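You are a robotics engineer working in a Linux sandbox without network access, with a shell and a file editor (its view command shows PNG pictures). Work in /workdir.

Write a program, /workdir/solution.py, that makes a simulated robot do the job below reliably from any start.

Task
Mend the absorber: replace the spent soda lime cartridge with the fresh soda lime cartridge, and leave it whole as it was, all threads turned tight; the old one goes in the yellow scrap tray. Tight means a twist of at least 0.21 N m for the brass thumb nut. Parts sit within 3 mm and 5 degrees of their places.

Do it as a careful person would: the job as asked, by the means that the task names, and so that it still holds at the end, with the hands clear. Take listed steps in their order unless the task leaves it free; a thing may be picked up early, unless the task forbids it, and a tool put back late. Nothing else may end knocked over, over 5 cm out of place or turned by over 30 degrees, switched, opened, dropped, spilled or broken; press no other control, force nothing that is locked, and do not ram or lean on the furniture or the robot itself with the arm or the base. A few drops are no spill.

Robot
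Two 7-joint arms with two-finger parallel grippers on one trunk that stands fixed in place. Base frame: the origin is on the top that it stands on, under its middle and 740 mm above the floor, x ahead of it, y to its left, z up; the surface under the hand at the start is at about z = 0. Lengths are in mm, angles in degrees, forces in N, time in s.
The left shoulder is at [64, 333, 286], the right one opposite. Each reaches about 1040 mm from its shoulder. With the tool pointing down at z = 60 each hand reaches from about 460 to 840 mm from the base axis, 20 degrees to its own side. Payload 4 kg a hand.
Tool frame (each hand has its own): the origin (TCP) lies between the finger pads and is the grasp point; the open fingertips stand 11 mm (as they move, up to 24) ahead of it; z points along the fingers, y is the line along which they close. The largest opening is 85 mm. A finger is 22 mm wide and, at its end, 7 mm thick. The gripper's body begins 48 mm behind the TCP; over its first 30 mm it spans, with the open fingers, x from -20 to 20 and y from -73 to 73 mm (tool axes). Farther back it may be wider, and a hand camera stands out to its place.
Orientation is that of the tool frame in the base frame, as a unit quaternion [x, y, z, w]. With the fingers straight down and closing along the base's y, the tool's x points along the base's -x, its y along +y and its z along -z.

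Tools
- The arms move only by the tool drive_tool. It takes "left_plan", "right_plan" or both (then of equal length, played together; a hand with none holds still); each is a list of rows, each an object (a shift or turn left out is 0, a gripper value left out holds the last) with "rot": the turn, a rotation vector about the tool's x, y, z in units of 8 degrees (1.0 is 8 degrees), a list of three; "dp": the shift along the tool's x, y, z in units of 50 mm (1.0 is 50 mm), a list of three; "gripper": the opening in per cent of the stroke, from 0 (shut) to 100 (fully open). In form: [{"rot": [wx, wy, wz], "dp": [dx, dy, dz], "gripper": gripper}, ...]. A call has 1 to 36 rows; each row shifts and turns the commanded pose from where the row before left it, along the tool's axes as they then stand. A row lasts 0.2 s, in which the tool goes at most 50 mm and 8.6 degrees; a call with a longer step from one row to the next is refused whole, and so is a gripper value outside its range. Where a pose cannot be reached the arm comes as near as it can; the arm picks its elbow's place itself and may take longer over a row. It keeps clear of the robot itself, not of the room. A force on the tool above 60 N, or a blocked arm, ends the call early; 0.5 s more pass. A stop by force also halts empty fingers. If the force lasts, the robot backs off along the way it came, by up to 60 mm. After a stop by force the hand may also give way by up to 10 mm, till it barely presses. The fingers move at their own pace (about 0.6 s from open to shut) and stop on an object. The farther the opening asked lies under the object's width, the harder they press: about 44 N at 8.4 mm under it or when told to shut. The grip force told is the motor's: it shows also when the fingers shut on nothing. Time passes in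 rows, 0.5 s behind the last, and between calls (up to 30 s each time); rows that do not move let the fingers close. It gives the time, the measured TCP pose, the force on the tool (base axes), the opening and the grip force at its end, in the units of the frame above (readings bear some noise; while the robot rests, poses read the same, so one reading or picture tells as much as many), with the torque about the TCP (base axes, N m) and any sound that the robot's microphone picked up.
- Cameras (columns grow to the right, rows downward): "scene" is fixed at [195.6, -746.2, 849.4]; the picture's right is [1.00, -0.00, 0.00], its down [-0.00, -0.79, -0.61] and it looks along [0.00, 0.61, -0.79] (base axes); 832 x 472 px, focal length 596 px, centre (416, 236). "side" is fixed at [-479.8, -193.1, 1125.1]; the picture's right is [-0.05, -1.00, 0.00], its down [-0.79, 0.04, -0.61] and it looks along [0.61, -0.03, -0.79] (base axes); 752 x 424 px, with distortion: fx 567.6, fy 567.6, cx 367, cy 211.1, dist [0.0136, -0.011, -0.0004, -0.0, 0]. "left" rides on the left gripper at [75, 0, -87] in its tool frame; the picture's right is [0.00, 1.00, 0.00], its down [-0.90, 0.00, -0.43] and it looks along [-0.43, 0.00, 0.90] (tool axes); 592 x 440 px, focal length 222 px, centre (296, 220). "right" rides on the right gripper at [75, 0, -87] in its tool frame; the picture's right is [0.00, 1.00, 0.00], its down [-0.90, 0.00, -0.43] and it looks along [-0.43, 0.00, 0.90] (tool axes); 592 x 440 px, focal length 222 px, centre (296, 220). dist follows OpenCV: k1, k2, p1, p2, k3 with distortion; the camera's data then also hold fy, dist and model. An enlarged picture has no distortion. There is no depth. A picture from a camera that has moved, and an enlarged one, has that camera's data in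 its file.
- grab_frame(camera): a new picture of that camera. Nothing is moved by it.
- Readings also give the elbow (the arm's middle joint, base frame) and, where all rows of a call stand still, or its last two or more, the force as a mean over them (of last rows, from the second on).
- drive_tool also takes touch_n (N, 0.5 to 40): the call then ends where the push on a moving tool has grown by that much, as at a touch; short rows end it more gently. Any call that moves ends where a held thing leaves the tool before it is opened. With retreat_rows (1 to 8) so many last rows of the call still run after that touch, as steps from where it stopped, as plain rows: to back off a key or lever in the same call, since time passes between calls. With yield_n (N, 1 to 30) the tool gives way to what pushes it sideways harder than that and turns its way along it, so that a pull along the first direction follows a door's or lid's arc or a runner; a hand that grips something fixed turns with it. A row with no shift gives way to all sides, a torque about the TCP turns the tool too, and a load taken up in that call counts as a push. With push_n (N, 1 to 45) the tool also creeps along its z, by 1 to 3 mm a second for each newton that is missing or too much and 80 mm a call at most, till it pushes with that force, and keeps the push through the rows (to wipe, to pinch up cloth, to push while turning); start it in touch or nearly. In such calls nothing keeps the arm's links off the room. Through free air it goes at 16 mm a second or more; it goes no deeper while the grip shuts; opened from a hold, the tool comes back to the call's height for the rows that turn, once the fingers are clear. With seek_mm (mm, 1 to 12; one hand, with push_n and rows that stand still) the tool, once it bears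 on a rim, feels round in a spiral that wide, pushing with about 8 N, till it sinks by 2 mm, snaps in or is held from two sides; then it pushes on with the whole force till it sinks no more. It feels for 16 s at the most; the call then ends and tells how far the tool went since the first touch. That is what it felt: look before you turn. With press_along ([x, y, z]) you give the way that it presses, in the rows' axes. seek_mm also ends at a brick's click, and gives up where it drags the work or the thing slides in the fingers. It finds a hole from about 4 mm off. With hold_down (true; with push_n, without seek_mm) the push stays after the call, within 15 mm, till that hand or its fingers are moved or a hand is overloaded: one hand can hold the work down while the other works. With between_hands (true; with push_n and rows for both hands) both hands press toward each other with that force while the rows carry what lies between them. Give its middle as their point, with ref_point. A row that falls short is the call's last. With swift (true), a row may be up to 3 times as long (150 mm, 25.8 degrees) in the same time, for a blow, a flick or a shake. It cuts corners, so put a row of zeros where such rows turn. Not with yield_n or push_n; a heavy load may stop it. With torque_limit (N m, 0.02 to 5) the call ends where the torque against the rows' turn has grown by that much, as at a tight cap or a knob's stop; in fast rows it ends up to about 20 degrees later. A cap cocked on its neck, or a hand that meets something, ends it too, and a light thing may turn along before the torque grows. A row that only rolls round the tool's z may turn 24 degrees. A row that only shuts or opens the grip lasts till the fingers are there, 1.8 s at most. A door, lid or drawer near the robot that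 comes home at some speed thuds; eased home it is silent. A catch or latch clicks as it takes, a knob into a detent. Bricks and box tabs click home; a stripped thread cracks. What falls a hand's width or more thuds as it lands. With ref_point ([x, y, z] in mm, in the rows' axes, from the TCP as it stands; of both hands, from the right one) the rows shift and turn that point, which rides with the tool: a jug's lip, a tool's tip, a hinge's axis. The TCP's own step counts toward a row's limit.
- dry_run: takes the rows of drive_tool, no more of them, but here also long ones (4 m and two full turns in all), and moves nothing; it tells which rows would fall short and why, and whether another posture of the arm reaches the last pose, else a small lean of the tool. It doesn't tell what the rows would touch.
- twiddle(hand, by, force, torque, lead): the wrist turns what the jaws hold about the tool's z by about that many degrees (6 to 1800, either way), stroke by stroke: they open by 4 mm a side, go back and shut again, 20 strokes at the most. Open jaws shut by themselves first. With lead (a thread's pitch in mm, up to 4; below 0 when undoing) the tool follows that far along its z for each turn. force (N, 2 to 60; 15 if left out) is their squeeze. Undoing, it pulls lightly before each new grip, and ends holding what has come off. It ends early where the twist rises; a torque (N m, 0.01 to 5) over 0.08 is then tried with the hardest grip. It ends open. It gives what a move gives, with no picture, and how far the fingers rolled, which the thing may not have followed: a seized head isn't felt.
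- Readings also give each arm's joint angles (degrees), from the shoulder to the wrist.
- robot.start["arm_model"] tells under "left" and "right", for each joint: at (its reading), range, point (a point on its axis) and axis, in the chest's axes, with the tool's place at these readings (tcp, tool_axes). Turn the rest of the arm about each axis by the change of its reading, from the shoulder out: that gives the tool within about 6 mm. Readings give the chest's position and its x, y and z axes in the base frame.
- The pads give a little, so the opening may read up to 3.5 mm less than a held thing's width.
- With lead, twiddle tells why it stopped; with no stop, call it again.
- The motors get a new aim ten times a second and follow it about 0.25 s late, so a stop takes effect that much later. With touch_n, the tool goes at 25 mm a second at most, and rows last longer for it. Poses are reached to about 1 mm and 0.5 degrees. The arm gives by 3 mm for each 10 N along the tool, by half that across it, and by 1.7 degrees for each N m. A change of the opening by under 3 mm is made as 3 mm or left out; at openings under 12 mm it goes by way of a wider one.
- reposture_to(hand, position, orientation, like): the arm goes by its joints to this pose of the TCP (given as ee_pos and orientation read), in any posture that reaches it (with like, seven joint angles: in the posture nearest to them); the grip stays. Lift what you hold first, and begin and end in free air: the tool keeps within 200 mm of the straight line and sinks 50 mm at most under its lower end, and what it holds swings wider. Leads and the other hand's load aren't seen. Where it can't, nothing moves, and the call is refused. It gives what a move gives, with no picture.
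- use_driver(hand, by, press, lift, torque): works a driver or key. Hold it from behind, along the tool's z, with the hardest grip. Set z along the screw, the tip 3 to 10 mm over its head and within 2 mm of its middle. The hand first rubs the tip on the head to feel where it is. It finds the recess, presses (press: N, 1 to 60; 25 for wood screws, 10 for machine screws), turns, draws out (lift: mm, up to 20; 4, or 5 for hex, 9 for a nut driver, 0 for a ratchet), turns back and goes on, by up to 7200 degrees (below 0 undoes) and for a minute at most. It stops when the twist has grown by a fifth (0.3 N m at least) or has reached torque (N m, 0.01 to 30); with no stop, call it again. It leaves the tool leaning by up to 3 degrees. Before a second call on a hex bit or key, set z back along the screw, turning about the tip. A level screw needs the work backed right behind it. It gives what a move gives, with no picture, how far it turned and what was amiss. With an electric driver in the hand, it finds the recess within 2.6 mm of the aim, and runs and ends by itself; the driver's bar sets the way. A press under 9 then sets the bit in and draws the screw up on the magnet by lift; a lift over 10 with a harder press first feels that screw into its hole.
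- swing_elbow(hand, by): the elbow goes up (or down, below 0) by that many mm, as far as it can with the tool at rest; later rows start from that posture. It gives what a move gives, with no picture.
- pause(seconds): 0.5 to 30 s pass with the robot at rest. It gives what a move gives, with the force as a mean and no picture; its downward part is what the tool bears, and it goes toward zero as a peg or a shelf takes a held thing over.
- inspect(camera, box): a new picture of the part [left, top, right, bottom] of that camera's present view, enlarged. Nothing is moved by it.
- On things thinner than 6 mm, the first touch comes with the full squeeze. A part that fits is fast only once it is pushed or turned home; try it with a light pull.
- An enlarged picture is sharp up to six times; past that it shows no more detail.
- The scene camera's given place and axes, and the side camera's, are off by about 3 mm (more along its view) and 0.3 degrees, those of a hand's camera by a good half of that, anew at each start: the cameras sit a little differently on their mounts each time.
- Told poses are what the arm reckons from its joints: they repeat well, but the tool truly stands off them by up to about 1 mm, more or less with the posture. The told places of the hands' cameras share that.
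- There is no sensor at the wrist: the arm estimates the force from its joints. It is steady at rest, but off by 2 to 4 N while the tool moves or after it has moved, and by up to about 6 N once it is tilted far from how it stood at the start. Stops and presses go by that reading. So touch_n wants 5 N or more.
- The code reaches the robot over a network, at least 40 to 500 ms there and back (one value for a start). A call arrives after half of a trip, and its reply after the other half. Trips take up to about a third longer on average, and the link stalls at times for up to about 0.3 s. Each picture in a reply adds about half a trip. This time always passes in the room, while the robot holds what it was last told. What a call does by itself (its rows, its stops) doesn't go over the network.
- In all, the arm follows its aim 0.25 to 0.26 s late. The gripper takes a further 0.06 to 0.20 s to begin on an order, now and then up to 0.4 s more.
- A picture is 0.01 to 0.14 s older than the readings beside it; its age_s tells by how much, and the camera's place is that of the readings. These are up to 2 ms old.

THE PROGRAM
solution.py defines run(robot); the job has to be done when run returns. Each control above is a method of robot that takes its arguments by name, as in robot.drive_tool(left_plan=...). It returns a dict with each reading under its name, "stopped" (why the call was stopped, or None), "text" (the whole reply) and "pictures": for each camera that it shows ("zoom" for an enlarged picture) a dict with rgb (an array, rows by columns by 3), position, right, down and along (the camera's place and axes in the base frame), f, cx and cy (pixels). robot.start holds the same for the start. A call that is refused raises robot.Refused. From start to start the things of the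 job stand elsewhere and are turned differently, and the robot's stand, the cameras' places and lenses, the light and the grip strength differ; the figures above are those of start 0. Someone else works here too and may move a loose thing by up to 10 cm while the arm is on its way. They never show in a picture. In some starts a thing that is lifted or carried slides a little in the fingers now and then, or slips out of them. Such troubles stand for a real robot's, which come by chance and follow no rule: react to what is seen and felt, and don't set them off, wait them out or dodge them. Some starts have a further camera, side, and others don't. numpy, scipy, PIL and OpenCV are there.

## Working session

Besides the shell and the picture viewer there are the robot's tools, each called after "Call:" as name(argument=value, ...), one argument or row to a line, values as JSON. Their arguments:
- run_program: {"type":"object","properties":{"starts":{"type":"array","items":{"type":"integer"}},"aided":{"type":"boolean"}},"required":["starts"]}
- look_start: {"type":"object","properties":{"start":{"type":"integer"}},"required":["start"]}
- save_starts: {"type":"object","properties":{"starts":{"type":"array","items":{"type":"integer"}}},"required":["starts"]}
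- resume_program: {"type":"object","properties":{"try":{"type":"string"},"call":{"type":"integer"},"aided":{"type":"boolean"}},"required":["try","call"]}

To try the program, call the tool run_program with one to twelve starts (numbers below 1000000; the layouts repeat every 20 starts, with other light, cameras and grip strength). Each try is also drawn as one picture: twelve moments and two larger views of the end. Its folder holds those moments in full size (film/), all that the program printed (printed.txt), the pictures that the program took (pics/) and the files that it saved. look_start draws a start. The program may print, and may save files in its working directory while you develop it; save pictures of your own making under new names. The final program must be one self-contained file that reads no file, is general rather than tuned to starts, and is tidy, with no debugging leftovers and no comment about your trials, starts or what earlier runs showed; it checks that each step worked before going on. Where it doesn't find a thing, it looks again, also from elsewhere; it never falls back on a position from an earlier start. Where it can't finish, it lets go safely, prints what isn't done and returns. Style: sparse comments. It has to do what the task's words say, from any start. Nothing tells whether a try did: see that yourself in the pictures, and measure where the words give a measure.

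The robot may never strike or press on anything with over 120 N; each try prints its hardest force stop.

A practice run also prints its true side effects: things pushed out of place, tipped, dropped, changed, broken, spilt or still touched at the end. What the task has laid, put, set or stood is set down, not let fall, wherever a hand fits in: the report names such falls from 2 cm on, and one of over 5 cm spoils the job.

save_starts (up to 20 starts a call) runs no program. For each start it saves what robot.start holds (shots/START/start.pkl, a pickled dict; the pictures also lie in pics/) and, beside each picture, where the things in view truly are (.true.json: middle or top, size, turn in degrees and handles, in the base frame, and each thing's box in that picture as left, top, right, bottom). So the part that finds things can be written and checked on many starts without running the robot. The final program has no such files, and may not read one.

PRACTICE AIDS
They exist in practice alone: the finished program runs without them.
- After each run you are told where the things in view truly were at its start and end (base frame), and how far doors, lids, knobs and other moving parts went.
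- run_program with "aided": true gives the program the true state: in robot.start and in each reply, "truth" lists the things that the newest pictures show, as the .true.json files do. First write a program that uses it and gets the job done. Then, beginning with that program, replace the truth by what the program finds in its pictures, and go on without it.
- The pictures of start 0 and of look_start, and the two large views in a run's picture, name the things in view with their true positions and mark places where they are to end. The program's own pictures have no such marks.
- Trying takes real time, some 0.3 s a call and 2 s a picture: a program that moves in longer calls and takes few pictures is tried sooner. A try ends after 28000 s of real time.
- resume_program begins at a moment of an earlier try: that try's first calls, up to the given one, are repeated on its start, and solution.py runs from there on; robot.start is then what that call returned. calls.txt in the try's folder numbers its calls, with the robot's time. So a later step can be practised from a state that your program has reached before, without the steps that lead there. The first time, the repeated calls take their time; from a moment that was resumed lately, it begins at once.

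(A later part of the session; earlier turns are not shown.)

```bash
        hand = poses[:, None, :3] + np.einsum('nij,mj->nmi', tool_axes(poses), spheres[:, :3])
        t = np.linspace(0.25, 1, 4)[:, None]
        links = [end + t * (elbow[:, None] - end) for elbow in elbows for end in (wrist[:, None], self.shoulder)]
        centres = np.concatenate([hand] + links, 1)
        radii = np.r_[spheres[:, 3], np.full(4 * len(links), 55.0)]
        gap = (rod(at_height(self.shoulder, 0), self.shoulder, 55)(hand) - spheres[:, 3]).min(1)
        for shape in shapes:
            gap = np.minimum(gap, (shape(centres) - radii).min(1))
        return np.where(fits, gap, OUT_OF_REACH)

    def arc(self, a, b):
        """Poses from a (left out) to b, round the arm's own foot."""
        t = np.linspace(0, 1, len(line(a, b, 22.0, 6.0)) + 1)[1:]
        poses = a + (b - a) * t[:, None]
        radii = apart(a, self.shoulder) * (1 - t) + apart(b, self.shoulder) * t
        poses[:, :2] = (self.shoulder + radii[:, None] * flat(self.bearing(a) * (1 - t) + self.bearing(b) * t))[:, :2]
        return poses

    def route(self, start, goal, spheres, shapes, floor):
        """The legs of the lowest clear way: up, across and down. None if there is none."""
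        ends = self.clearance(np.array([start, goal]), spheres, shapes)
        if ends[1] < 0:
            return None
        strained = ends[0] == OUT_OF_REACH
        needed = min(15.0, ends[1] - 2, 15.0 if strained else ends[0] - 2)
        low = max(min(start[2], goal[2]), floor)
        for height in np.r_[max(start[2], goal[2], floor), low + np.arange(15, 330, 20)]:
            a, b = raised(start, max(height - start[2], 0)), raised(goal, max(height - goal[2], 0))
            for across in (line(a, b, 35.0), self.arc(a, b)):
                corners = np.vstack([start, a, across, goal])
                fine = np.vstack([line(p, q, 12.0, 5.0) for p, q in zip(corners, corners[1:])])
                gaps = self.clearance(fine, spheres, shapes)
                if gaps[np.argmax(gaps > OUT_OF_REACH) if strained else 0:].min() >= needed:
                    rolled = np.abs(self.roll(across) - self.roll(a))
                    legs = np.array_split(across, min(int(rolled.max() // 85) + 1, len(across)))
                    if a[2] > start[2] + 1:
                        legs[0] = np.vstack([line(start, a), a, legs[0]])
                    return legs + ([line(b, goal)] if b[2] > goal[2] + 1 else [])
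        return None

    # Moving. The rows are steps from the commanded pose, which is tracked as the aim.

    def anchor(self):
        self.aim, self.aim_axes = self.position, self.axes

    def rows_through(self, poses):
        rows = []
        for point, axes in zip(poses[:, :3], tool_axes(poses)):
            shift = self.aim_axes.T @ (point - self.aim)
            spin = Rotation.from_matrix(self.aim_axes.T @ axes).as_rotvec(degrees=True)
            count = int(np.ceil(max(length(shift) / 49, length(spin) / 8.5, 1e-6)))
            for k in range(count):
                step = turn(spin * k / count).T @ shift
                rows.append({'dp': (step / count / 50).tolist(), 'rot': (spin / count / 8).tolist()})
            self.aim, self.aim_axes = point.copy(), axes
        return rows

    def roll_rows(self, by, rise=0.0):
        """Rows that add to the yaw of the upright tool."""
        count = int(np.ceil(abs(by) / 13.5))
        self.aim, self.aim_axes = self.aim - rise * self.aim_axes[:, 2], self.aim_axes @ turn(-by * UP)
        return [{'rot': [0, 0, float(-by / count / 8)], 'dp': [0, 0, float(-rise / count / 50)]}] * count

    @staticmethod
    def grip_row(opening):
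        return {'gripper': float(100 * opening / FULL_OPENING)}

    def play(self, rows, **guards):
        """Runs the rows and returns why they were stopped, or None."""
        for first in range(0, len(rows), 36):
            stopped = self.link.call('drive_tool', **{f'{self.side}_plan': rows[first:first + 36]}, **guards)['stopped']
            if stopped:
                self.anchor()
                return stopped
        miss = self.position - self.aim
        twist = Rotation.from_matrix(self.aim_axes.T @ self.axes).as_rotvec(degrees=True)
        if length(miss) > 4 or length(twist) > 3 or 'push_n' in guards:
            self.anchor()
        else:
            self.aim, self.aim_axes = self.aim + 0.25 * miss, self.aim_axes @ turn(0.25 * twist)
        return None

    def grip(self, opening):
        self.play([self.grip_row(opening)])

    def slide(self, goal, step=15.0, **guards):
        return self.play(self.rows_through(line(self.pose, goal, step)), **guards)

    def settle(self, goal, within=0.5):
        """Nudges the tool until it stands at the goal."""
        for _ in range(4):
            miss = self.pose - goal
            if length(miss[:2]) <= within and abs(miss[2]) <= 2 * within and np.abs(miss[3:]).max() < within:
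                return
            self.aim = (self.aim + self.position) / 2
            self.slide(goal)

    def lift_elbow(self):
        """Rolling the hand sways the elbow; this puts it back on top."""
        top = self.posture(self.pose[None])[1][0][0]
        if length(top - self.read('elbow')) > 60:
            self.link.call('swing_elbow', hand=self.side, by=float(top[2] - self.read('elbow')[2] + 10))
            self.anchor()

    def travel(self, legs, opening=None):
        for leg in legs:
            self.lift_elbow()
            rows = self.rows_through(leg)
            if opening is not None:
                rows[0].update(self.grip_row(opening))
            stopped = self.play(rows)
            if stopped or length(self.position - leg[-1, :3]) > 12 or np.abs(self.pose - leg[-1])[3:].max() > 6:
                raise Setback(stopped or 'the arm fell short')
        self.lift_elbow()
E
python3 - <<'E'
s=open('/workdir/src/c_vision.py').read()
s=s.replace('''    def scale(self, point):
        """Pixels per mm."""
        return self.f / max(length(point - self.eye), 50)
''','''    def range(self, point):
        return max((point - self.eye) @ self.axes[2], 0.6 * length(point - self.eye))
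''').replace("within * self.scale(points.reshape(-1, 3).mean(0))","within * self.f / self.range(points.reshape(-1, 3).mean(0))").replace("reach * view.scale(points.mean(0))","reach * view.f / view.range(points.mean(0))")
open('/workdir/src/c_vision.py','w').write(s)
E
cat > src/e_job.py <<'E'


# ---------------------------------------------------------------- the job

SEEN, GLIMPSED = 0.45, 0.3       # scores of a close and of a far sighting
GOOD_GAP, LEAST_GAP = 12.0, 3.0
TRAVEL_Z = 85.0                  # nothing passes lower over the table
TILTS = (0, -12, 12, -24, 24, -34, 34)
STROKE, TIGHT_TORQUES = 200.0, (0.36, 0.32, 0.28)


class Place:
    """Where a part is to stand: on the 'table', in the 'tray' or in its 'seat' on the absorber."""

    def __init__(self, kind, foot, yaw=0.0, lead=0.0):
        self.kind, self.foot, self.yaw, self.lead = kind, foot, yaw, lead


class Job:
    def __init__(self, robot):
        self.link = Link(robot)
        self.arms = [Arm(self.link, side) for side in ('left', 'right')]
        self.scene = Camera(self.link, 'scene')
        self.main = self.arm = None
        self.surveys = []
        self.absorber = Thing('absorber', ABSORBER, period=360)
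        self.leaflet = Thing('leaflet', SHEET, GREY, (110, 0), period=360)
        self.tray = Thing('scrap tray', TRAY, YELLOW, (48, 20), period=180)
        self.spent = Part('spent cartridge', SPENT, PURPLE, (10, 68), 52, 56, 47, 76)
        self.fresh = Part('fresh cartridge', FRESH, GREY, (15, 68), 52, 56, 47, 76)
        self.ring = Part('seal ring', RING, BLUE, (24.5, 12), 22.5, 56, 52, 72)
        self.lid = Part('clamp lid', LID, GREY, (21, 12), 38.5, 24, 14, 44, period=180)
        self.nuts = [Part('thumb nut', NUT, BRASS, (9, 15), 27, 27.3, 20, 44) for _ in SIDES]
        self.loose = [self.tray, self.spent, self.fresh, self.ring, self.lid] + self.nuts

    # Getting about

    def shapes(self, arm, without=()):
        """What the arm must keep clear of, with the other arm at rest."""
        other, = (a for a in self.arms if a is not arm)
        things = [t for t in [self.absorber, self.leaflet] + self.loose if t.foot is not None and t not in without]
        return BODY + other.shapes(other.rest) + [t.distance for t in things]

    def spheres(self, arm, opening):
        """The hand and what it holds."""
        if arm.load is None:
            return hand_spheres(opening)
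        points = arm.load.foot + arm.load.model.edges[::len(arm.load.model.edges) // 50, 0] @ arm.load.axes.T
        return np.vstack([hand_spheres(arm.opening), np.c_[(points - arm.position) @ arm.axes, np.full(len(points), 3)]])

    def go(self, goal, opening=None):
        """Takes the working arm to the pose by a clear way."""
        arm, load = self.arm, self.arm.load
        floor = 0 if apart(arm.position, goal) < 30 else TRAVEL_Z + (load.hold if load else 24)
        if self.leaflet.foot is None:
            floor = min(goal[2], 330)
        spheres = self.spheres(arm, opening or arm.opening)
        legs = arm.route(arm.pose, goal, spheres, self.shapes(arm, [load]), floor)
        if legs is None:
            raise Setback('there is no clear way')
        origin, axes = arm.position, arm.axes
        try:
            arm.travel(legs, opening)
        finally:
            if load:
                load.foot, load.axes = arm.position + arm.axes @ axes.T @ (load.foot - origin), arm.axes @ axes.T @ load.axes

    def use(self, arm):
        """Makes this the working arm and puts the other to rest."""
        other, = (a for a in self.arms if a is not arm)
        if apart(other.position, other.rest) > 20:
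            shapes = self.shapes(other) if self.arm else BODY + arm.shapes(arm.pose)
            legs = other.route(other.pose, other.rest, hand_spheres(other.opening), shapes, 330)
            if legs is None:
                raise Setback('the other arm finds no way to its rest')
            other.travel(legs)
        self.arm = arm

    def open_poses(self, point, heights, tilts=(0, -20, 20, -35, 35)):
        """Clear poses of the working arm over the point, at the first height and tilt that has any."""
        arm = self.arm
        for tilt in tilts:
            for z in heights:
                poses = arm.poses_at(at_height(point, z), arm.bearing(point) + np.arange(-120, 121, 20), tilt)
                poses = poses[arm.clearance(poses, hand_spheres(FULL_OPENING), self.shapes(arm)) > 15]
                if len(poses):
                    return poses
        return np.zeros((0, 5))

    # Finding things

    def purple_places(self):
        """Rough places of the spent cartridge: from the first pictures, then with the arms out of the way."""
        def places(views):
            spots = [(*view.purple_spot(), view) for view in views]
            for pixel, area, view in sorted(spots, key=lambda spot: -spot[1]):
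                if area > 10:
                    point = view.on_level(pixel, 62)
                    yield at_height(point, 0) + 20 * flat(heading(point - view.eye))

        yield from places([View(picture) for picture in self.link.robot.start['pictures'].values()])
        for arm in self.arms:
            self.use(arm)
            yield from places([self.scene.look()])
            for pose in self.open_poses(arm.shoulder + 450 * flat(-arm.outward / 2), [350])[::6]:
                self.go(pose)
                yield from places([arm.camera.look()])

    def find_absorber(self):
        absorber = self.absorber
        for rough in self.purple_places():
            arm = max(self.arms, key=lambda a: apart(a.shoulder, rough))
            if apart(arm.shoulder, rough) > 700 or rough[0] < 0:
                continue
            self.use(arm)
            poses = self.open_poses(rough, [330])
            for pose in poses[np.argsort(np.abs(arm.roll(poses)))][::5]:
                self.go(pose, FULL_OPENING)
                view = arm.camera.look()
                score, foot, axes = search([view], absorber, disc(rough, 60, 4), absorber.turns(4), 4)
                if score > SEEN:
                    absorber.foot, absorber.axes, absorber.model = foot, axes, ABSORBER_BODY
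                    self.main = arm
                    self.note_table(arm.camera, view)
                    self.surveys.append(view)
                    self.seat_parts()
                    return
        raise Trouble('the absorber was not found')

    def note_table(self, camera, view):
        """Takes the table's colour, as this camera sees it, from round the absorber."""
        around = disc(self.absorber.foot, 260, 15)
        chroma = view.usual_chroma(around[self.absorber.distance(around) > 20])
        if camera.table is None:
            camera.table = chroma
        view.table = camera.table

    def seat(self, part):
        absorber = self.absorber
        if part in self.nuts:
            stud = absorber.foot + SIDES[self.nuts.index(part)] * STUD_OFFSET * absorber.axes[:, 0]
            return Place('seat', at_height(stud, THREAD_Z), absorber.yaw, STUD_Z - THREAD_Z)
        z, lead = {self.ring: (RING_Z, 8), self.lid: (LID_Z, STUD_Z - LID_Z)}.get(part, (DECK_Z, 8))
        return Place('seat', at_height(absorber.foot, z), absorber.yaw, lead)

    def seat_parts(self):
        for part in [self.spent, self.ring, self.lid] + self.nuts:
            part.foot, part.axes = self.seat(part).foot, self.absorber.axes
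        for nut in self.nuts:
            nut.foot[2] = NUT_Z

    def calibrate(self):
        """Views of the clamp from three sides give both its place and the camera's on its mount."""
        arm, absorber = self.main, self.absorber
        poses = self.open_poses(absorber.foot, [200, 240, 280], [0])
        views, mounts = [], []
        for pose in poses[[0, len(poses) // 2, -1]] if len(poses) else ():
            self.go(pose)
            self.surveys.append(arm.camera.look())
            views.append(arm.camera.look(at_height(absorber.foot, NUT_Z), 80))
            mounts.append(arm.axes)
        outlines = [ABSORBER_TOP.outline((view.eye - absorber.foot) @ absorber.axes) for view in views]

        def draw(p):
            axes = turn(p[2] * UP) @ absorber.axes
            return [(view, absorber.foot + at_height(p, 0) - mount @ p[3:] + points @ axes.T, ways @ axes.T)
                    for view, mount, (points, ways) in zip(views, mounts, outlines)]

        p = fit(draw, (4, 4, 2, 3, 3, 3), (6, 4, 3, 2, 1, 0.7, 0.7)) if views else None
        if not views or min(view.agreement(points, ways, 1) for view, points, ways in draw(p)) < SEEN:
            raise Setback('the clamp was not seen from three sides')
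        absorber.foot, absorber.axes = absorber.foot + at_height(p, 0), turn(p[2] * UP) @ absorber.axes
        arm.camera.shift = arm.camera.shift + p[3:]
        self.seat_parts()

    def find_leaflet(self):
        """The leaflet stands behind the valves; unseen, it is taken to stand as near as it can."""
        absorber, leaflet = self.absorber, self.leaflet
        slope = turn((SHEET_SLOPE, 0, 0))
        middles = absorber.foot + disc(np.array([0, 290, SHEET_MIDDLE_Z]), 230, 9) @ absorber.axes.T
        turns = [absorber.axes @ turn(yaw * UP) @ slope for yaw in range(-36, 37, 3)]
        score, foot, axes = search(self.surveys, leaflet, middles, turns, 9)
        if score < GLIMPSED:
            foot, axes = absorber.foot + absorber.axes @ (0, 215, SHEET_MIDDLE_Z), absorber.axes @ slope
        leaflet.foot, leaflet.axes, leaflet.model = foot, axes, SHEET_STAND

    def ground(self, points, thing):
        """The points let down to where the thing could stand: the table, the deck or the tray's floor."""
        points = points * (1, 1, 0)
        points[self.absorber.distance(points + (DECK_Z - 1) * UP) < 0, 2] = DECK_Z
        if self.tray.foot is not None and thing is not self.tray:
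            points[self.tray.distance(points + 10 * UP) < 0, 2] = TRAY_FLOOR_Z
        fixed = [TRUNK, self.leaflet] + [t for t in self.nuts if t is not thing]
        return points[np.min([t.distance(points + 8 * UP) for t in fixed], 0) > 10]

    def spot(self, thing, views):
        """Searches whole pictures for the thing."""
        step = 5 if thing is self.tray else 3
        feet = self.ground(disc(self.absorber.foot, 520, step), thing)
        score, foot, axes = search(views, thing, feet, thing.turns(), step)
        if score > (GLIMPSED if len(views) > 1 else SEEN):
            thing.foot, thing.axes = foot, axes
            return True
        return False

    def sight(self, thing):
        """A close look for the thing near its last place."""
        model = thing.model
        view = self.arm.camera.look(thing.foot + 0.7 * model.height * UP, model.radius + 22)
        on_absorber = thing.foot[2] > DECK_Z - 5
        feet = disc(thing.foot, 6 if on_absorber else 30, 2)
        score, foot, axes = search([view], thing, feet, thing.turns(), 2, rise=3 * on_absorber)
        if score > SEEN:
            thing.foot, thing.axes = foot, axes
        return score > SEEN

    def hunt(self, thing):
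        """Looks for a thing from above its last place, then from all round the absorber."""
        self.use(self.main)
        arm, views = self.main, []
        last = self.absorber.foot if thing.foot is None else thing.foot
        around = [self.absorber.foot + 170 * flat(self.absorber.yaw + angle) for angle in (180, 270, 0)]
        for point in [last] + around:
            poses = self.open_poses(point, [200, 260, 320])
            for pose in poses[np.argsort(np.abs(arm.roll(poses) - arm.roll(arm.pose)))][::8]:
                try:
                    self.go(pose, FULL_OPENING)
                except Setback:
                    continue
                views.append(arm.camera.look())
                if self.spot(thing, views[-1:]) or (len(views) > 1 and self.spot(thing, views[-3:])):
                    return
        view = self.scene.look(self.absorber.foot, 350)
        self.note_table(self.scene, view)
        if view.table is None or not self.spot(thing, [view]):
            raise Trouble(f'the {thing.name} was not found')

    def survey(self):
        self.attempt(self.find_absorber)
        self.attempt(self.calibrate)
        self.find_leaflet()
        other, = (a for a in self.arms if a is not self.main)
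        self.note_table(other.camera, other.camera.start)
        for thing in (self.tray, self.fresh):
            if not self.spot(thing, self.surveys):
                self.hunt(thing)

    # Choosing grips and places

    def grips(self, arm, part, foot, yaws, tilt):
        """Poses that hold the part standing at foot, and the least gap on the way down to each."""
        beneath = [t for t in self.loose if t.foot is not None and t.foot[2] < foot[2] - 3
                   and apart(t.foot, foot) < t.model.radius]
        shapes, spheres = self.shapes(arm, beneath + [part]), hand_spheres(part.spread)
        poses = arm.poses_at(foot + (part.hold + abs(tilt) / 12 * (part.hold < 40)) * UP, yaws, tilt)
        gaps = arm.clearance(np.vstack([raised(poses, by) for by in (0, 20, 60)]), spheres, shapes)
        return poses, gaps.reshape(3, -1).min(0)

    def plan(self, part, source, target):
        """The (gap, arm, pose to take, pose to put) that best brings the part from source to target."""
        options = []
        for arm in self.arms if target.kind != 'seat' and part not in self.nuts else [self.main]:
            upright = target.kind == 'seat' or (source.kind == 'seat' and part is not self.spent)
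            for tilt in (0,) if upright else TILTS:
                steps = np.arange(0, 360, 180 if part.period and 'seat' in (source.kind, target.kind) else 15)
                takes, take_gaps = self.grips(arm, part, source.foot, source.yaw + steps, tilt)
                puts, put_gaps = self.grips(arm, part, target.foot, target.yaw + steps, tilt)
                gaps = np.minimum(np.minimum(take_gaps[:, None], put_gaps), 25)
                rolls = arm.roll(takes)[:, None], arm.roll(puts)
                cost = (np.abs(rolls[0] - arm.roll(arm.pose)) + np.abs(rolls[1] - rolls[0]) + np.abs(rolls[0]) + np.abs(rolls[1])) / 80
                worth = gaps + np.minimum(take_gaps[:, None] + put_gaps, 60) / 5 - cost - abs(tilt) / 6 - 8 * (arm is not self.main)
                for i, j in zip(*np.unravel_index(np.argsort(-worth, None)[:3], worth.shape)):
                    if gaps[i, j] > LEAST_GAP:
                        options.append((worth[i, j], gaps[i, j], arm, takes[i], puts[j]))
        for _, gap, arm, take, put in sorted(options, key=lambda option: -option[0]):
            if arm.route(raised(take, 60), raised(put, 60), hand_spheres(part.width), self.shapes(arm, [part]), 0):
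                return gap, arm, take, put
        return OUT_OF_REACH, None, None, None

    def free_places(self, part, near):
        """Bare places on the table for the part, the handiest first."""
        spots = disc(self.absorber.foot, 330, 20)
        spots = spots[(spots - self.absorber.foot) @ self.absorber.axes[:, 1] > -220]
        footprint = spots[:, None] + disc(np.zeros(3), part.model.radius + 20, 12)
        bare = np.any([view.tinted(footprint, (0, 0)) for view in self.surveys], 0).mean(1) > 0.97
        shapes = self.shapes(self.main, [part]) + self.main.shapes(self.main.rest)[:1]
        room = np.min([shape(spots + z * UP) for shape in shapes for z in (5, 60)], 0) - part.model.radius
        stretch = np.maximum(np.abs(apart(spots, self.main.shoulder) - 470) - 110, 0)
        worth = np.minimum(room, 50) - 0.1 * apart(spots, near) - 0.15 * stretch
        chosen = []
        for i in np.argsort(-worth):
            if bare[i] and room[i] > 12 and all(apart(spots[i], place.foot) > 35 for place in chosen):
                chosen.append(Place('table', spots[i], self.absorber.yaw))
        return chosen[:30]

    def next_move(self, part, target):
        """The place to bring the part to next, and the plan; by way of the table where no grip serves both ends."""
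        seated = part.foot[2] > DECK_Z - 5 and apart(part.foot, self.absorber.foot) < STUD_OFFSET + 6
        source = Place('seat' if seated else 'table', part.foot, part.yaw)
        best = (target, *self.plan(part, source, target)) if target else (None, OUT_OF_REACH)
        for place in self.free_places(part, (part.foot + target.foot) / 2 if target else part.foot):
            if best[1] >= GOOD_GAP:
                break
            gap, *first = self.plan(part, source, place)
            if gap > best[1] + 4:
                gap = min(gap, self.plan(part, place, target or self.seat(part))[0])
                best = (place, gap, *first) if gap > best[1] + 4 else best
        if best[1] < LEAST_GAP:
            raise Trouble(f'there is no room to handle the {part.name}')
        return best[0], *best[2:]

    # Handling

    def straddle(self, part, pose):
        """Lowers the open fingers round the part, looking before and after. Returns their pose."""
        arm = self.arm
        hover = part.model.height - part.hold + 42
        self.go(raised(pose, hover), part.spread)
        for stage in ('above', 'around'):
            foot, yaw = part.foot, part.yaw
            if not self.sight(part):
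                raise Setback(f'the {part.name} is not where it was')
            pose = pose + np.r_[part.foot - foot, wrap(part.yaw - yaw, 180) if part.period else 0, 0]
            if apart(part.foot, foot) > (12 if stage == 'above' else 5) or abs(wrap(part.yaw - yaw, 180)) > 10 > -part.period + 10:
                raise Setback(f'the {part.name} has moved')
            if stage == 'above':
                arm.slide(raised(pose, hover - 8))
                if arm.slide(pose, 5, touch_n=9):
                    raise Setback('the fingers met something')
            arm.settle(pose, 0.7)
        return pose

    def take(self, part, pose):
        arm = self.arm
        if part in self.nuts and part.foot[2] > NUT_Z - 5:
            self.unscrew(part)
        else:
            self.straddle(part, pose)
            arm.grip(part.squeeze)
        if not arm.holds(part):
            raise Setback(f'the fingers missed the {part.name}')
        arm.load, start = part, arm.position
        lift = STUD_Z + 10 - part.foot[2] if part.foot[2] > DECK_Z - 5 else 25
        stopped = arm.slide(raised(arm.pose, min(lift, 40)), 5, touch_n=35)
        if lift > 40 and not stopped:
            stopped = arm.slide(raised(arm.pose, lift - 40))
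        part.foot = part.foot + arm.position - start
        if stopped or not arm.holds(part):
            raise Setback(f'the {part.name} did not come up')

    def aim_load(self, place):
        """Looks at how the load sits in the fingers. Returns the pose that stands it upright at the place."""
        arm, part = self.arm, self.arm.load
        view = arm.camera.look(part.foot + 0.6 * part.model.height * UP, part.model.radius + 14)
        hinge, ahead = arm.axes[:, 1], flat(arm.pose[3])
        feet = np.array([part.foot + x * ahead + z * UP for x in range(-10, 11, 2) for z in range(-16, 7, 2)])
        level = [turn((part.yaw + by) * UP) for by in (range(-12, 13, 3) if part.period else [0])]
        leaning = [turn(by * hinge) @ axes for by in range(-24, 25, 4) for axes in level]
        upright = search([view], part, feet, level, 2, rise=2)
        askew = search([view], part, feet, leaning, 2, rise=2, hinge=hinge)
        score, foot, axes = askew if askew[0] > upright[0] + 0.08 else upright
        if not arm.holds(part):
            raise Setback(f'the {part.name} slipped out')
        if score > GLIMPSED:
            part.foot, part.axes = foot, axes
        up = arm.axes.T @ part.axes[:, 2]
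        pose = arm.pose
        pose[4] = np.degrees(np.arctan2(up[0], -up[2]))
        if part.period and place.kind == 'seat':
            pose[3] += wrap(place.yaw - part.yaw, part.period)
        pose[:3] = place.foot - tool_axes(pose) @ arm.axes.T @ (part.foot - arm.position)
        return pose

    def lower(self, pose, lead):
        """Lowers the load toward the pose, slowly over the last lead mm. Returns how far above it stopped."""
        arm = self.arm
        if arm.pose[2] > pose[2] + lead + 6 and arm.slide(raised(pose, lead + 4), 5, touch_n=9):
            return arm.position[2] - pose[2]
        arm.settle(raised(pose, lead + 4), 0.4 if lead else 2)
        for _ in range(2):
            touched = arm.slide(raised(pose, -5), 1.3, touch_n=6)
            if not touched or arm.position[2] < pose[2] + 1.5:
                break
        if not touched:
            raise Setback('nothing bears the part')
        return arm.position[2] - pose[2]

    def put(self, place, pose):
        arm, part = self.arm, self.arm.load
        hover = {'table': 25, 'tray': 45, 'seat': STUD_Z + 12 - place.foot[2]}[place.kind]
        self.go(raised(pose, hover))
        if place.kind == 'tray':
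            if not self.sight(self.tray):
                self.hunt(self.tray)
                raise Setback('the tray has moved')
            place = Place('tray', at_height(self.tray.foot, TRAY_FLOOR_Z))
        pose = self.aim_load(place)
        offset = part.foot - arm.position
        arm.slide(raised(pose, hover))
        high = self.lower(pose, place.lead)
        if place.kind == 'seat' and high > 1.5:
            arm.play([{}] * 2, push_n=20, seek_mm=3)
        elif place.kind == 'seat' and part not in self.nuts:
            arm.play([{}] * 4, push_n=15)
        part.foot = arm.position + offset
        if arm.position[2] - pose[2] > (2 if place.kind == 'seat' else 4) or not arm.holds(part):
            raise Setback(f'the {part.name} does not go down')
        arm.grip(part.spread)
        arm.load = None
        part.foot, part.axes = place.foot.copy(), turn(part.yaw * UP)
        arm.slide(raised(arm.pose, part.model.height - part.hold + 42), 10)
        if not self.sight(part) or abs(part.foot[2] - place.foot[2]) > 2 or (place.kind == 'seat' and apart(part.foot, place.foot) > 2.5):
            raise Setback(f'the {part.name} is not where it was put')

    def recover(self, part):
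        """After a setback: clears the hand from the work and finds the part again."""
        arm = self.arm
        if arm.load and not arm.holds(arm.load):
            arm.load = None
        if arm.load is None:
            arm.grip(part.spread)
        start = arm.position
        arm.slide(raised(arm.pose, np.clip(190 - start[2], 5, 60) if start[2] < DECK_Z + 30 else max(190 - start[2], 5)), 5, touch_n=30)
        if arm.load:
            part.foot = part.foot + arm.position - start
        elif not self.sight(part):
            self.hunt(part)

    def bring(self, part, target=None):
        """Brings the part to target(), or with none to a free place on the table."""
        for _ in range(8):
            try:
                goal = target() if target else None
                if self.arm.load:
                    place, pose = self.free_drop(part)
                else:
                    place, arm, grip, pose = self.next_move(part, goal)
                    self.use(arm)
                    self.take(part, grip)
                self.put(place, pose)
                if goal is None or place is goal:
                    return
            except Setback as setback:
                print(f'{part.name}: {setback}')
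                self.attempt(self.recover, part)
        raise Trouble(f'the {part.name} could not be brought to its place')

    def free_drop(self, part):
        """A place on the table, and a pose, to set down what the working arm holds."""
        arm = self.arm
        for place in self.free_places(part, arm.position):
            poses, gaps = self.grips(arm, part, place.foot, arm.pose[3] + np.arange(0, 360, 15), arm.pose[4])
            if gaps.max() > GOOD_GAP:
                return place, poses[np.argmax(np.minimum(gaps, 25) - np.abs(arm.roll(poses) - arm.roll(arm.pose)) / 80)]
        raise Trouble(f'there is no room to set the {part.name} down')

    @staticmethod
    def attempt(step, *arguments):
        for _ in range(3):
            try:
                return step(*arguments)
            except Setback as setback:
                reason = setback
                print(reason)
        raise Trouble(reason)

    # The nuts

    def straddle_nut(self, nut):
        """Sets the fingers round a nut on its stud. Returns their pose and how far they may roll either way."""
        arm = self.arm
        yaws = arm.bearing(nut.foot) + np.arange(-150, 151, 10)
        poses, gaps = self.grips(arm, nut, nut.foot, yaws, 0)
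        for half in range(int(STROKE / 20), 2, -1):
            middles = [i for i in range(half, len(yaws) - half) if gaps[i - half:i + half + 1].min() > GOOD_GAP]
            if middles:
                pose = self.straddle(nut, poses[min(middles, key=lambda i: abs(arm.roll(poses[i])))])
                return pose, 10.0 * half
        raise Trouble('there is no room to turn a thumb nut')

    def swing_back(self, nut, pose):
        """Opens the fingers a little and rolls them to the pose."""
        arm = self.arm
        by = pose[3] - arm.pose[3]
        rows = [arm.grip_row(nut.width + 10)] + (arm.roll_rows(by) if abs(by) > 1 else [])
        if arm.play(rows + arm.rows_through(pose[None])):
            raise Setback('the fingers met something')

    def unscrew(self, nut):
        """Turns the nut until a light pull lifts it; ends holding it."""
        arm = self.arm
        pose, half = self.straddle_nut(nut)
        pose[3] -= half
        rise, free_z = 2 * half / 360 * PITCH, THREAD_Z + nut.hold
        for stroke in range(int(14 * PITCH / rise)):
            self.swing_back(nut, pose)
            arm.play([arm.grip_row(nut.squeeze)] + arm.roll_rows(2 * half, rise))
            if not arm.holds(nut):
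                raise Setback('the fingers missed the nut')
            pose[2] = min(pose[2] + rise, free_z + 0.5)
            if pose[2] > free_z + 0.3:
                if not arm.slide(raised(arm.pose, 6), 1.5, touch_n=10) and arm.holds(nut):
                    nut.foot = arm.position - nut.hold * UP
                    return
                arm.slide(pose_of(pose, arm.pose[3]))
        raise Setback('the nut does not come off')

    def screw(self, nut):
        """Runs a nut down its stud and tightens it."""
        arm = self.arm
        pose, half = self.straddle_nut(nut)
        pose[3] += half
        drop, tight_z = 2 * half / 360 * PITCH, NUT_Z + nut.hold
        while pose[2] - drop > tight_z + 0.3:
            self.swing_back(nut, pose)
            pose[2] -= drop
            if arm.play([arm.grip_row(nut.squeeze + 1)] + arm.roll_rows(-2 * half, -drop), torque_limit=0.35):
                break
        pose[3] -= half / 3
        for torque in TIGHT_TORQUES:
            self.swing_back(nut, pose)
            reply = self.link.call('twiddle', hand=arm.side, by=1080, lead=PITCH, force=20, torque=torque)
            arm.anchor()
            pose[2] = tight_z
            if 'rose to the torque' in reply['text']:
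                break
        else:
            raise Setback('the nut does not get tight')
        arm.slide(raised(arm.pose, 35), 10)
        nut.foot = at_height(nut.foot, NUT_Z + 2)
        if not self.sight(nut) or abs(nut.foot[2] - NUT_Z) > 1.8:
            raise Setback('the nut is not down on the lid')

    def fasten(self, nut):
        for _ in range(3):
            self.bring(nut, lambda: self.seat(nut))
            try:
                return self.screw(nut)
            except Setback as setback:
                print(f'{nut.name}: {setback}')
                self.attempt(self.recover, nut)
                self.bring(nut)
        raise Trouble('a thumb nut could not be tightened')

    def withdraw(self):
        """Sets down whatever is held and lifts the hand clear."""
        arm = self.arm
        if arm is None:
            return
        if arm.load and arm.holds(arm.load):
            self.put(*self.free_drop(arm.load))
        arm.load = None
        arm.grip(max(arm.opening, 40))
        arm.slide(raised(arm.pose, 40), 5, touch_n=20)
        poses = self.open_poses(arm.position, [300, 260, 220])
        if len(poses):
            self.go(poses[np.abs(arm.roll(poses) - arm.roll(arm.pose)).argmin()])

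    def steps(self):
        first, second = self.nuts

        def seat(part):
            return lambda: self.bring(part, lambda: self.seat(part))

        def tray():
            return Place('tray', at_height(self.tray.foot, TRAY_FLOOR_Z))

        return [('find the absorber, the tray and the fresh cartridge', self.survey),
                ('take off the first nut', lambda: self.bring(first)),
                ('take off the second nut', lambda: self.bring(second)),
                ('take off the lid', lambda: self.bring(self.lid)),
                ('take off the seal ring', lambda: self.bring(self.ring)),
                ('put the spent cartridge in the tray', lambda: self.bring(self.spent, tray)),
                ('seat the fresh cartridge', seat(self.fresh)),
                ('put the seal ring back', seat(self.ring)),
                ('put the lid back', seat(self.lid)),
                ('tighten the first nut', lambda: self.fasten(first)),
                ('tighten the second nut', lambda: self.fasten(second))]


def run(robot):
    job = Job(robot)
    steps = job.steps()
    try:
        while steps:
            steps[0][1]()
            print('done:', steps.pop(0)[0])
    except (Trouble, Setback) as trouble:
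        print(f'Stopped: {trouble}. Not done:', '; '.join(name for name, _ in steps))
    try:
        job.withdraw()
    except (Trouble, Setback) as trouble:
        print(f'The hand could not be drawn well clear: {trouble}')
E
cat > build.sh <<'E'
#!/bin/bash
cd /workdir
cat src/a_head.py src/b_model.py src/c_vision.py src/d_arm.py src/e_job.py > solution.py
[ "$1" = debug ] && cat src/z_debug.py >> solution.py
python3 -c "import ast;ast.parse(open('solution.py').read())" && wc -l solution.py
E
chmod +x build.sh; ./build.sh
```

```text
1234 solution.py
```

```bash
cd /workdir && ls && cat build.sh && wc -l src/*.py && cat src/a_head.py src/b_model.py
```

```text
build.sh
mont.py
old
ov.py
pics
pk.py
runs
shots
solution.py
src
start0
t1.py
t_ik.py
t_plan.py
tri.py
v
vt.py
xbase.py
#!/bin/bash
cd /workdir
cat src/a_head.py src/b_model.py src/c_vision.py src/d_arm.py src/e_job.py > solution.py
[ "$1" = debug ] && cat src/z_debug.py >> solution.py
python3 -c "import ast;ast.parse(open('solution.py').read())" && wc -l solution.py
   61 src/a_head.py
  116 src/b_model.py
  167 src/c_vision.py
  297 src/d_arm.py
  593 src/e_job.py
 1234 total
"""Replace the absorber's soda lime cartridge. Lengths in mm, angles in degrees, base frame."""
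import cv2
import numpy as np
from scipy.spatial.transform import Rotation

UP = np.array([0.0, 0.0, 1.0])

# On the absorber: where the foot of each part sits, where a loose nut rests, and the studs.
DECK_Z, RING_Z, LID_Z, NUT_Z, THREAD_Z, STUD_Z = 30.0, 90.0, 102.0, 114.0, 120.0, 134.0
STUD_OFFSET, PITCH = 54.0, 1.0
TRAY_FLOOR_Z = 4.0


class Setback(Exception):
    """A step went wrong and may be tried again."""


class Trouble(Exception):
    """The job cannot go on."""


def wrap(angle, period=360.0):
    return (angle + period / 2) % period - period / 2


def heading(v):
    v = np.asarray(v, float)
    return np.degrees(np.arctan2(v[..., 1], v[..., 0]))


def flat(angle):
    a = np.radians(angle)
    return np.stack([np.cos(a), np.sin(a), np.zeros_like(a)], -1)


def length(v):
    return np.sqrt(np.einsum('...i,...i', v, v))


def unit(v):
    return v / np.maximum(length(v), 1e-9)[..., None]


def turn(vector):
    return Rotation.from_rotvec(vector, degrees=True).as_matrix()


def at_height(point, z):
    return np.array([point[0], point[1], z], float)


def apart(a, b):
    """The level distance between points."""
    return length(np.asarray(a)[..., :2] - np.asarray(b)[..., :2])


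def disc(centre, radius, step):
    """Level grid points round a centre."""
    ticks = step * np.arange(-(radius // step), radius // step + 1)
    grid = np.stack(np.meshgrid(ticks, ticks, [0.0]), -1).reshape(-1, 3)
    return centre + grid[length(grid) <= radius]


# ---------------------------------------------------------------- the things of the job

class Model:
    """A rigid shape of upright drums and blocks, with samples of its sharp edges.

    A drum or bore is (x, y, radius, bottom, top), a block (x, y, half length, half width, bottom,
    top). An edge sample is its place and the normals of its two faces.
    """

    def __init__(self, drums=(), blocks=(), bores=(), spacing=2.0):
        self.drums, self.blocks, self.bores = drums, blocks, bores
        edges = []
        for sense, rounds in ((1, drums), (-1, bores)):
            for x, y, radius, bottom, top in rounds:
                out = flat(np.linspace(0, 360, int(2 * np.pi * max(radius, 8) / spacing), endpoint=False))
                for z, sign in ((top, 1), (bottom, -1)):
                    edges.append(np.stack(np.broadcast_arrays((x, y, z) + radius * out, sense * out, sign * UP), 1))
        for x, y, long, wide, bottom, top in blocks:
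            for angle, out, half in ((0, long, wide), (90, wide, long), (180, long, wide), (270, wide, long)):
                along = np.linspace(-half, half, int(2 * half / spacing) + 3)[1:-1, None] * flat(angle + 90)
                for z, sign in ((top, 1), (bottom, -1)):
                    points = (x, y, z) + out * flat(angle) + along
                    edges.append(np.stack(np.broadcast_arrays(points, flat(angle), sign * UP), 1))
        edges = np.concatenate(edges)
        self.edges = edges[self.distance(edges[:, 0] + 0.5 * edges[:, 1]) > 0.2]
        self.radius, self.height = length(edges[:, 0, :2]).max(), edges[:, 0, 2].max()
        above = self.edges[:, :1] + np.arange(1, 100, 3)[:, None] * UP
        tops = self.edges[(self.edges[:, 2, 2] > 0) & (self.distance(above).min(1) > -0.2)]
        self.tops = tops[::len(tops) // 50 + 1]

    def distance(self, points):
        """From the solid; below zero inside it."""
        beyond = [np.stack([apart(points, (x, y)) - radius, np.abs(points[..., 2] - (top + bottom) / 2) - (top - bottom) / 2], -1)
                  for x, y, radius, bottom, top in self.drums]
        beyond += [np.abs(points - (x, y, (top + bottom) / 2)) - (long, wide, (top - bottom) / 2)
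                   for x, y, long, wide, bottom, top in self.blocks]
        gaps = [length(np.maximum(q, 0)) + np.minimum(q.max(-1), 0) for q in beyond]
        holes = [radius - apart(points, (x, y)) for x, y, radius, _, _ in self.bores]
        return np.max([np.min(gaps, 0)] + holes, 0)

    def outline(self, eye):
        """Places and directions of the edges that show from an eye in the model's frame."""
        points, walls, ends = self.edges[:, 0], self.edges[:, 1], self.edges[:, 2]
        sight = unit(eye - points)
        facing = np.maximum((sight * walls).sum(1), (sight * ends).sum(1)) > 0.05
        points, ways = [points[facing]], [np.cross(UP, walls[facing])]
        for x, y, radius, bottom, top in self.drums:
            away = apart(eye, (x, y))
            heights = np.arange(bottom + 2, top - 1, 3.0)[:, None] * UP
            for sign in (-1, 1) if away > 1.3 * radius else ():
                angle = heading(eye[:2] - (x, y)) + sign * np.degrees(np.arccos(radius / away))
                points.append((x, y, 0) + radius * flat(angle) + heights)
                ways.append(UP + 0 * heights)
        points, ways = np.concatenate(points), np.concatenate(ways)
        toward = points[:, None] + unit(eye - points)[:, None] * np.r_[1.5:12:1.5, 12:160:4][:, None]
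        shown = self.distance(toward).min(1) > -0.2
        return points[shown], ways[shown]


class Thing:
    """A model with its colour and the place where it was last seen or put.

    tint is its colour less the table's, as seen on a circle patch = (radius, height); period is
    the turn after which it looks the same, 0 for a round thing.
    """

    def __init__(self, name, model, tint=None, patch=(0, 0), period=0):
        self.name, self.model, self.tint, self.period = name, model, tint, period
        self.patch = patch[0] * flat(np.arange(0, 360, 30)) + patch[1] * UP
        self.foot, self.axes = None, np.eye(3)

    @property
    def yaw(self):
        return heading(self.axes[:, 0])

    def turns(self, step=5):
        return [turn(yaw * UP) for yaw in range(0, max(self.period, 1), step)]

    def distance(self, points):
        return self.model.distance((points - self.foot) @ self.axes)


class Part(Thing):
    """A thing to be handled: the TCP's height over its foot, its width there, and the openings asked."""

    def __init__(self, name, model, tint, patch, hold, width, squeeze, spread, period=0):
        super().__init__(name, model, tint, patch, period)
        self.hold, self.width, self.squeeze, self.spread = hold, width, squeeze, spread


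SIDES = (-1, 1)
BRASS, BLUE, PURPLE, YELLOW, GREY = (0.2, 1.05), (-0.6, -0.9), (0.28, -0.62), (0.11, 1.0), (-0.06, -0.19)

NUT = Model([(0, 0, 13.35, 4.8, 15), (0, 0, 8, 0, 4.8)], bores=[(0, 0, 3.25, 0, 15)], spacing=0.8)
LID = Model([(0, 0, 29, 0, 12), (0, 0, 11.5, 12, 28.5)], [(0, 0, 67, 13, 0, 12)],
            [(side * STUD_OFFSET, 0, 4.1, 0, 12) for side in SIDES])
RING = Model([(0, 0, 28.1, 0, 12)], bores=[(0, 0, 21.3, 0, 12)])
FRESH = Model([(0, 0, 28.1, 0, 60), (0, 0, 19, 60, 68)])
SPENT = Model([(0, 0, 28.1, 0, 9), (0, 0, 28.1, 9, 53), (0, 0, 28.1, 53, 60), (0, 0, 17, 60, 68)])
TRAY = Model(blocks=[(0, 0, 70, 55, 0, 30)], spacing=4.0)
SHEET = Model(blocks=[(0, 0, 210, 153, -1, 0)], spacing=12.0)
SHEET_STAND = Model(blocks=[(0, 0, 214, 157, -140, 4)], spacing=50.0)
SHEET_SLOPE, SHEET_MIDDLE_Z = 60.0, 132.5

# The absorber's x runs along the clamp and its y toward the valves.
CLAMP = [(0, 0, 29, LID_Z, NUT_Z)] + [(side * STUD_OFFSET, 0, 13.35, NUT_Z + 4.8, NUT_Z + 15) for side in SIDES]
BAR, DECK = (0, 0, 67, 13, LID_Z, NUT_Z), (0, 29.5, 94, 78.5, 0, DECK_Z)
ABSORBER_TOP = Model(CLAMP, [BAR])
ABSORBER = Model(CLAMP + [(-60, 82, 20.5, DECK_Z, 40), (0, 82, 18, DECK_Z, 47), (60, 82, 20.5, DECK_Z, 40)],
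                 [BAR, DECK], spacing=4.0)
ABSORBER_BODY = Model([(side * STUD_OFFSET, 0, 3, 0, STUD_Z) for side in SIDES] + [(0, 0, 35, 0, 38)]
                      + [(x, 82, 21, 0, 60) for x in (-60, 0, 60)],
                      [DECK, (0, 29.5, 117, 12, 0, 8)] + [(side * 60, 115, 10, 18, 0, 28) for side in SIDES], spacing=50.0)
TRUNK = Model([(0, 0, 52, 0, 80)], [(-20, 0, 92, 32, 64, 120)], spacing=50.0)
```

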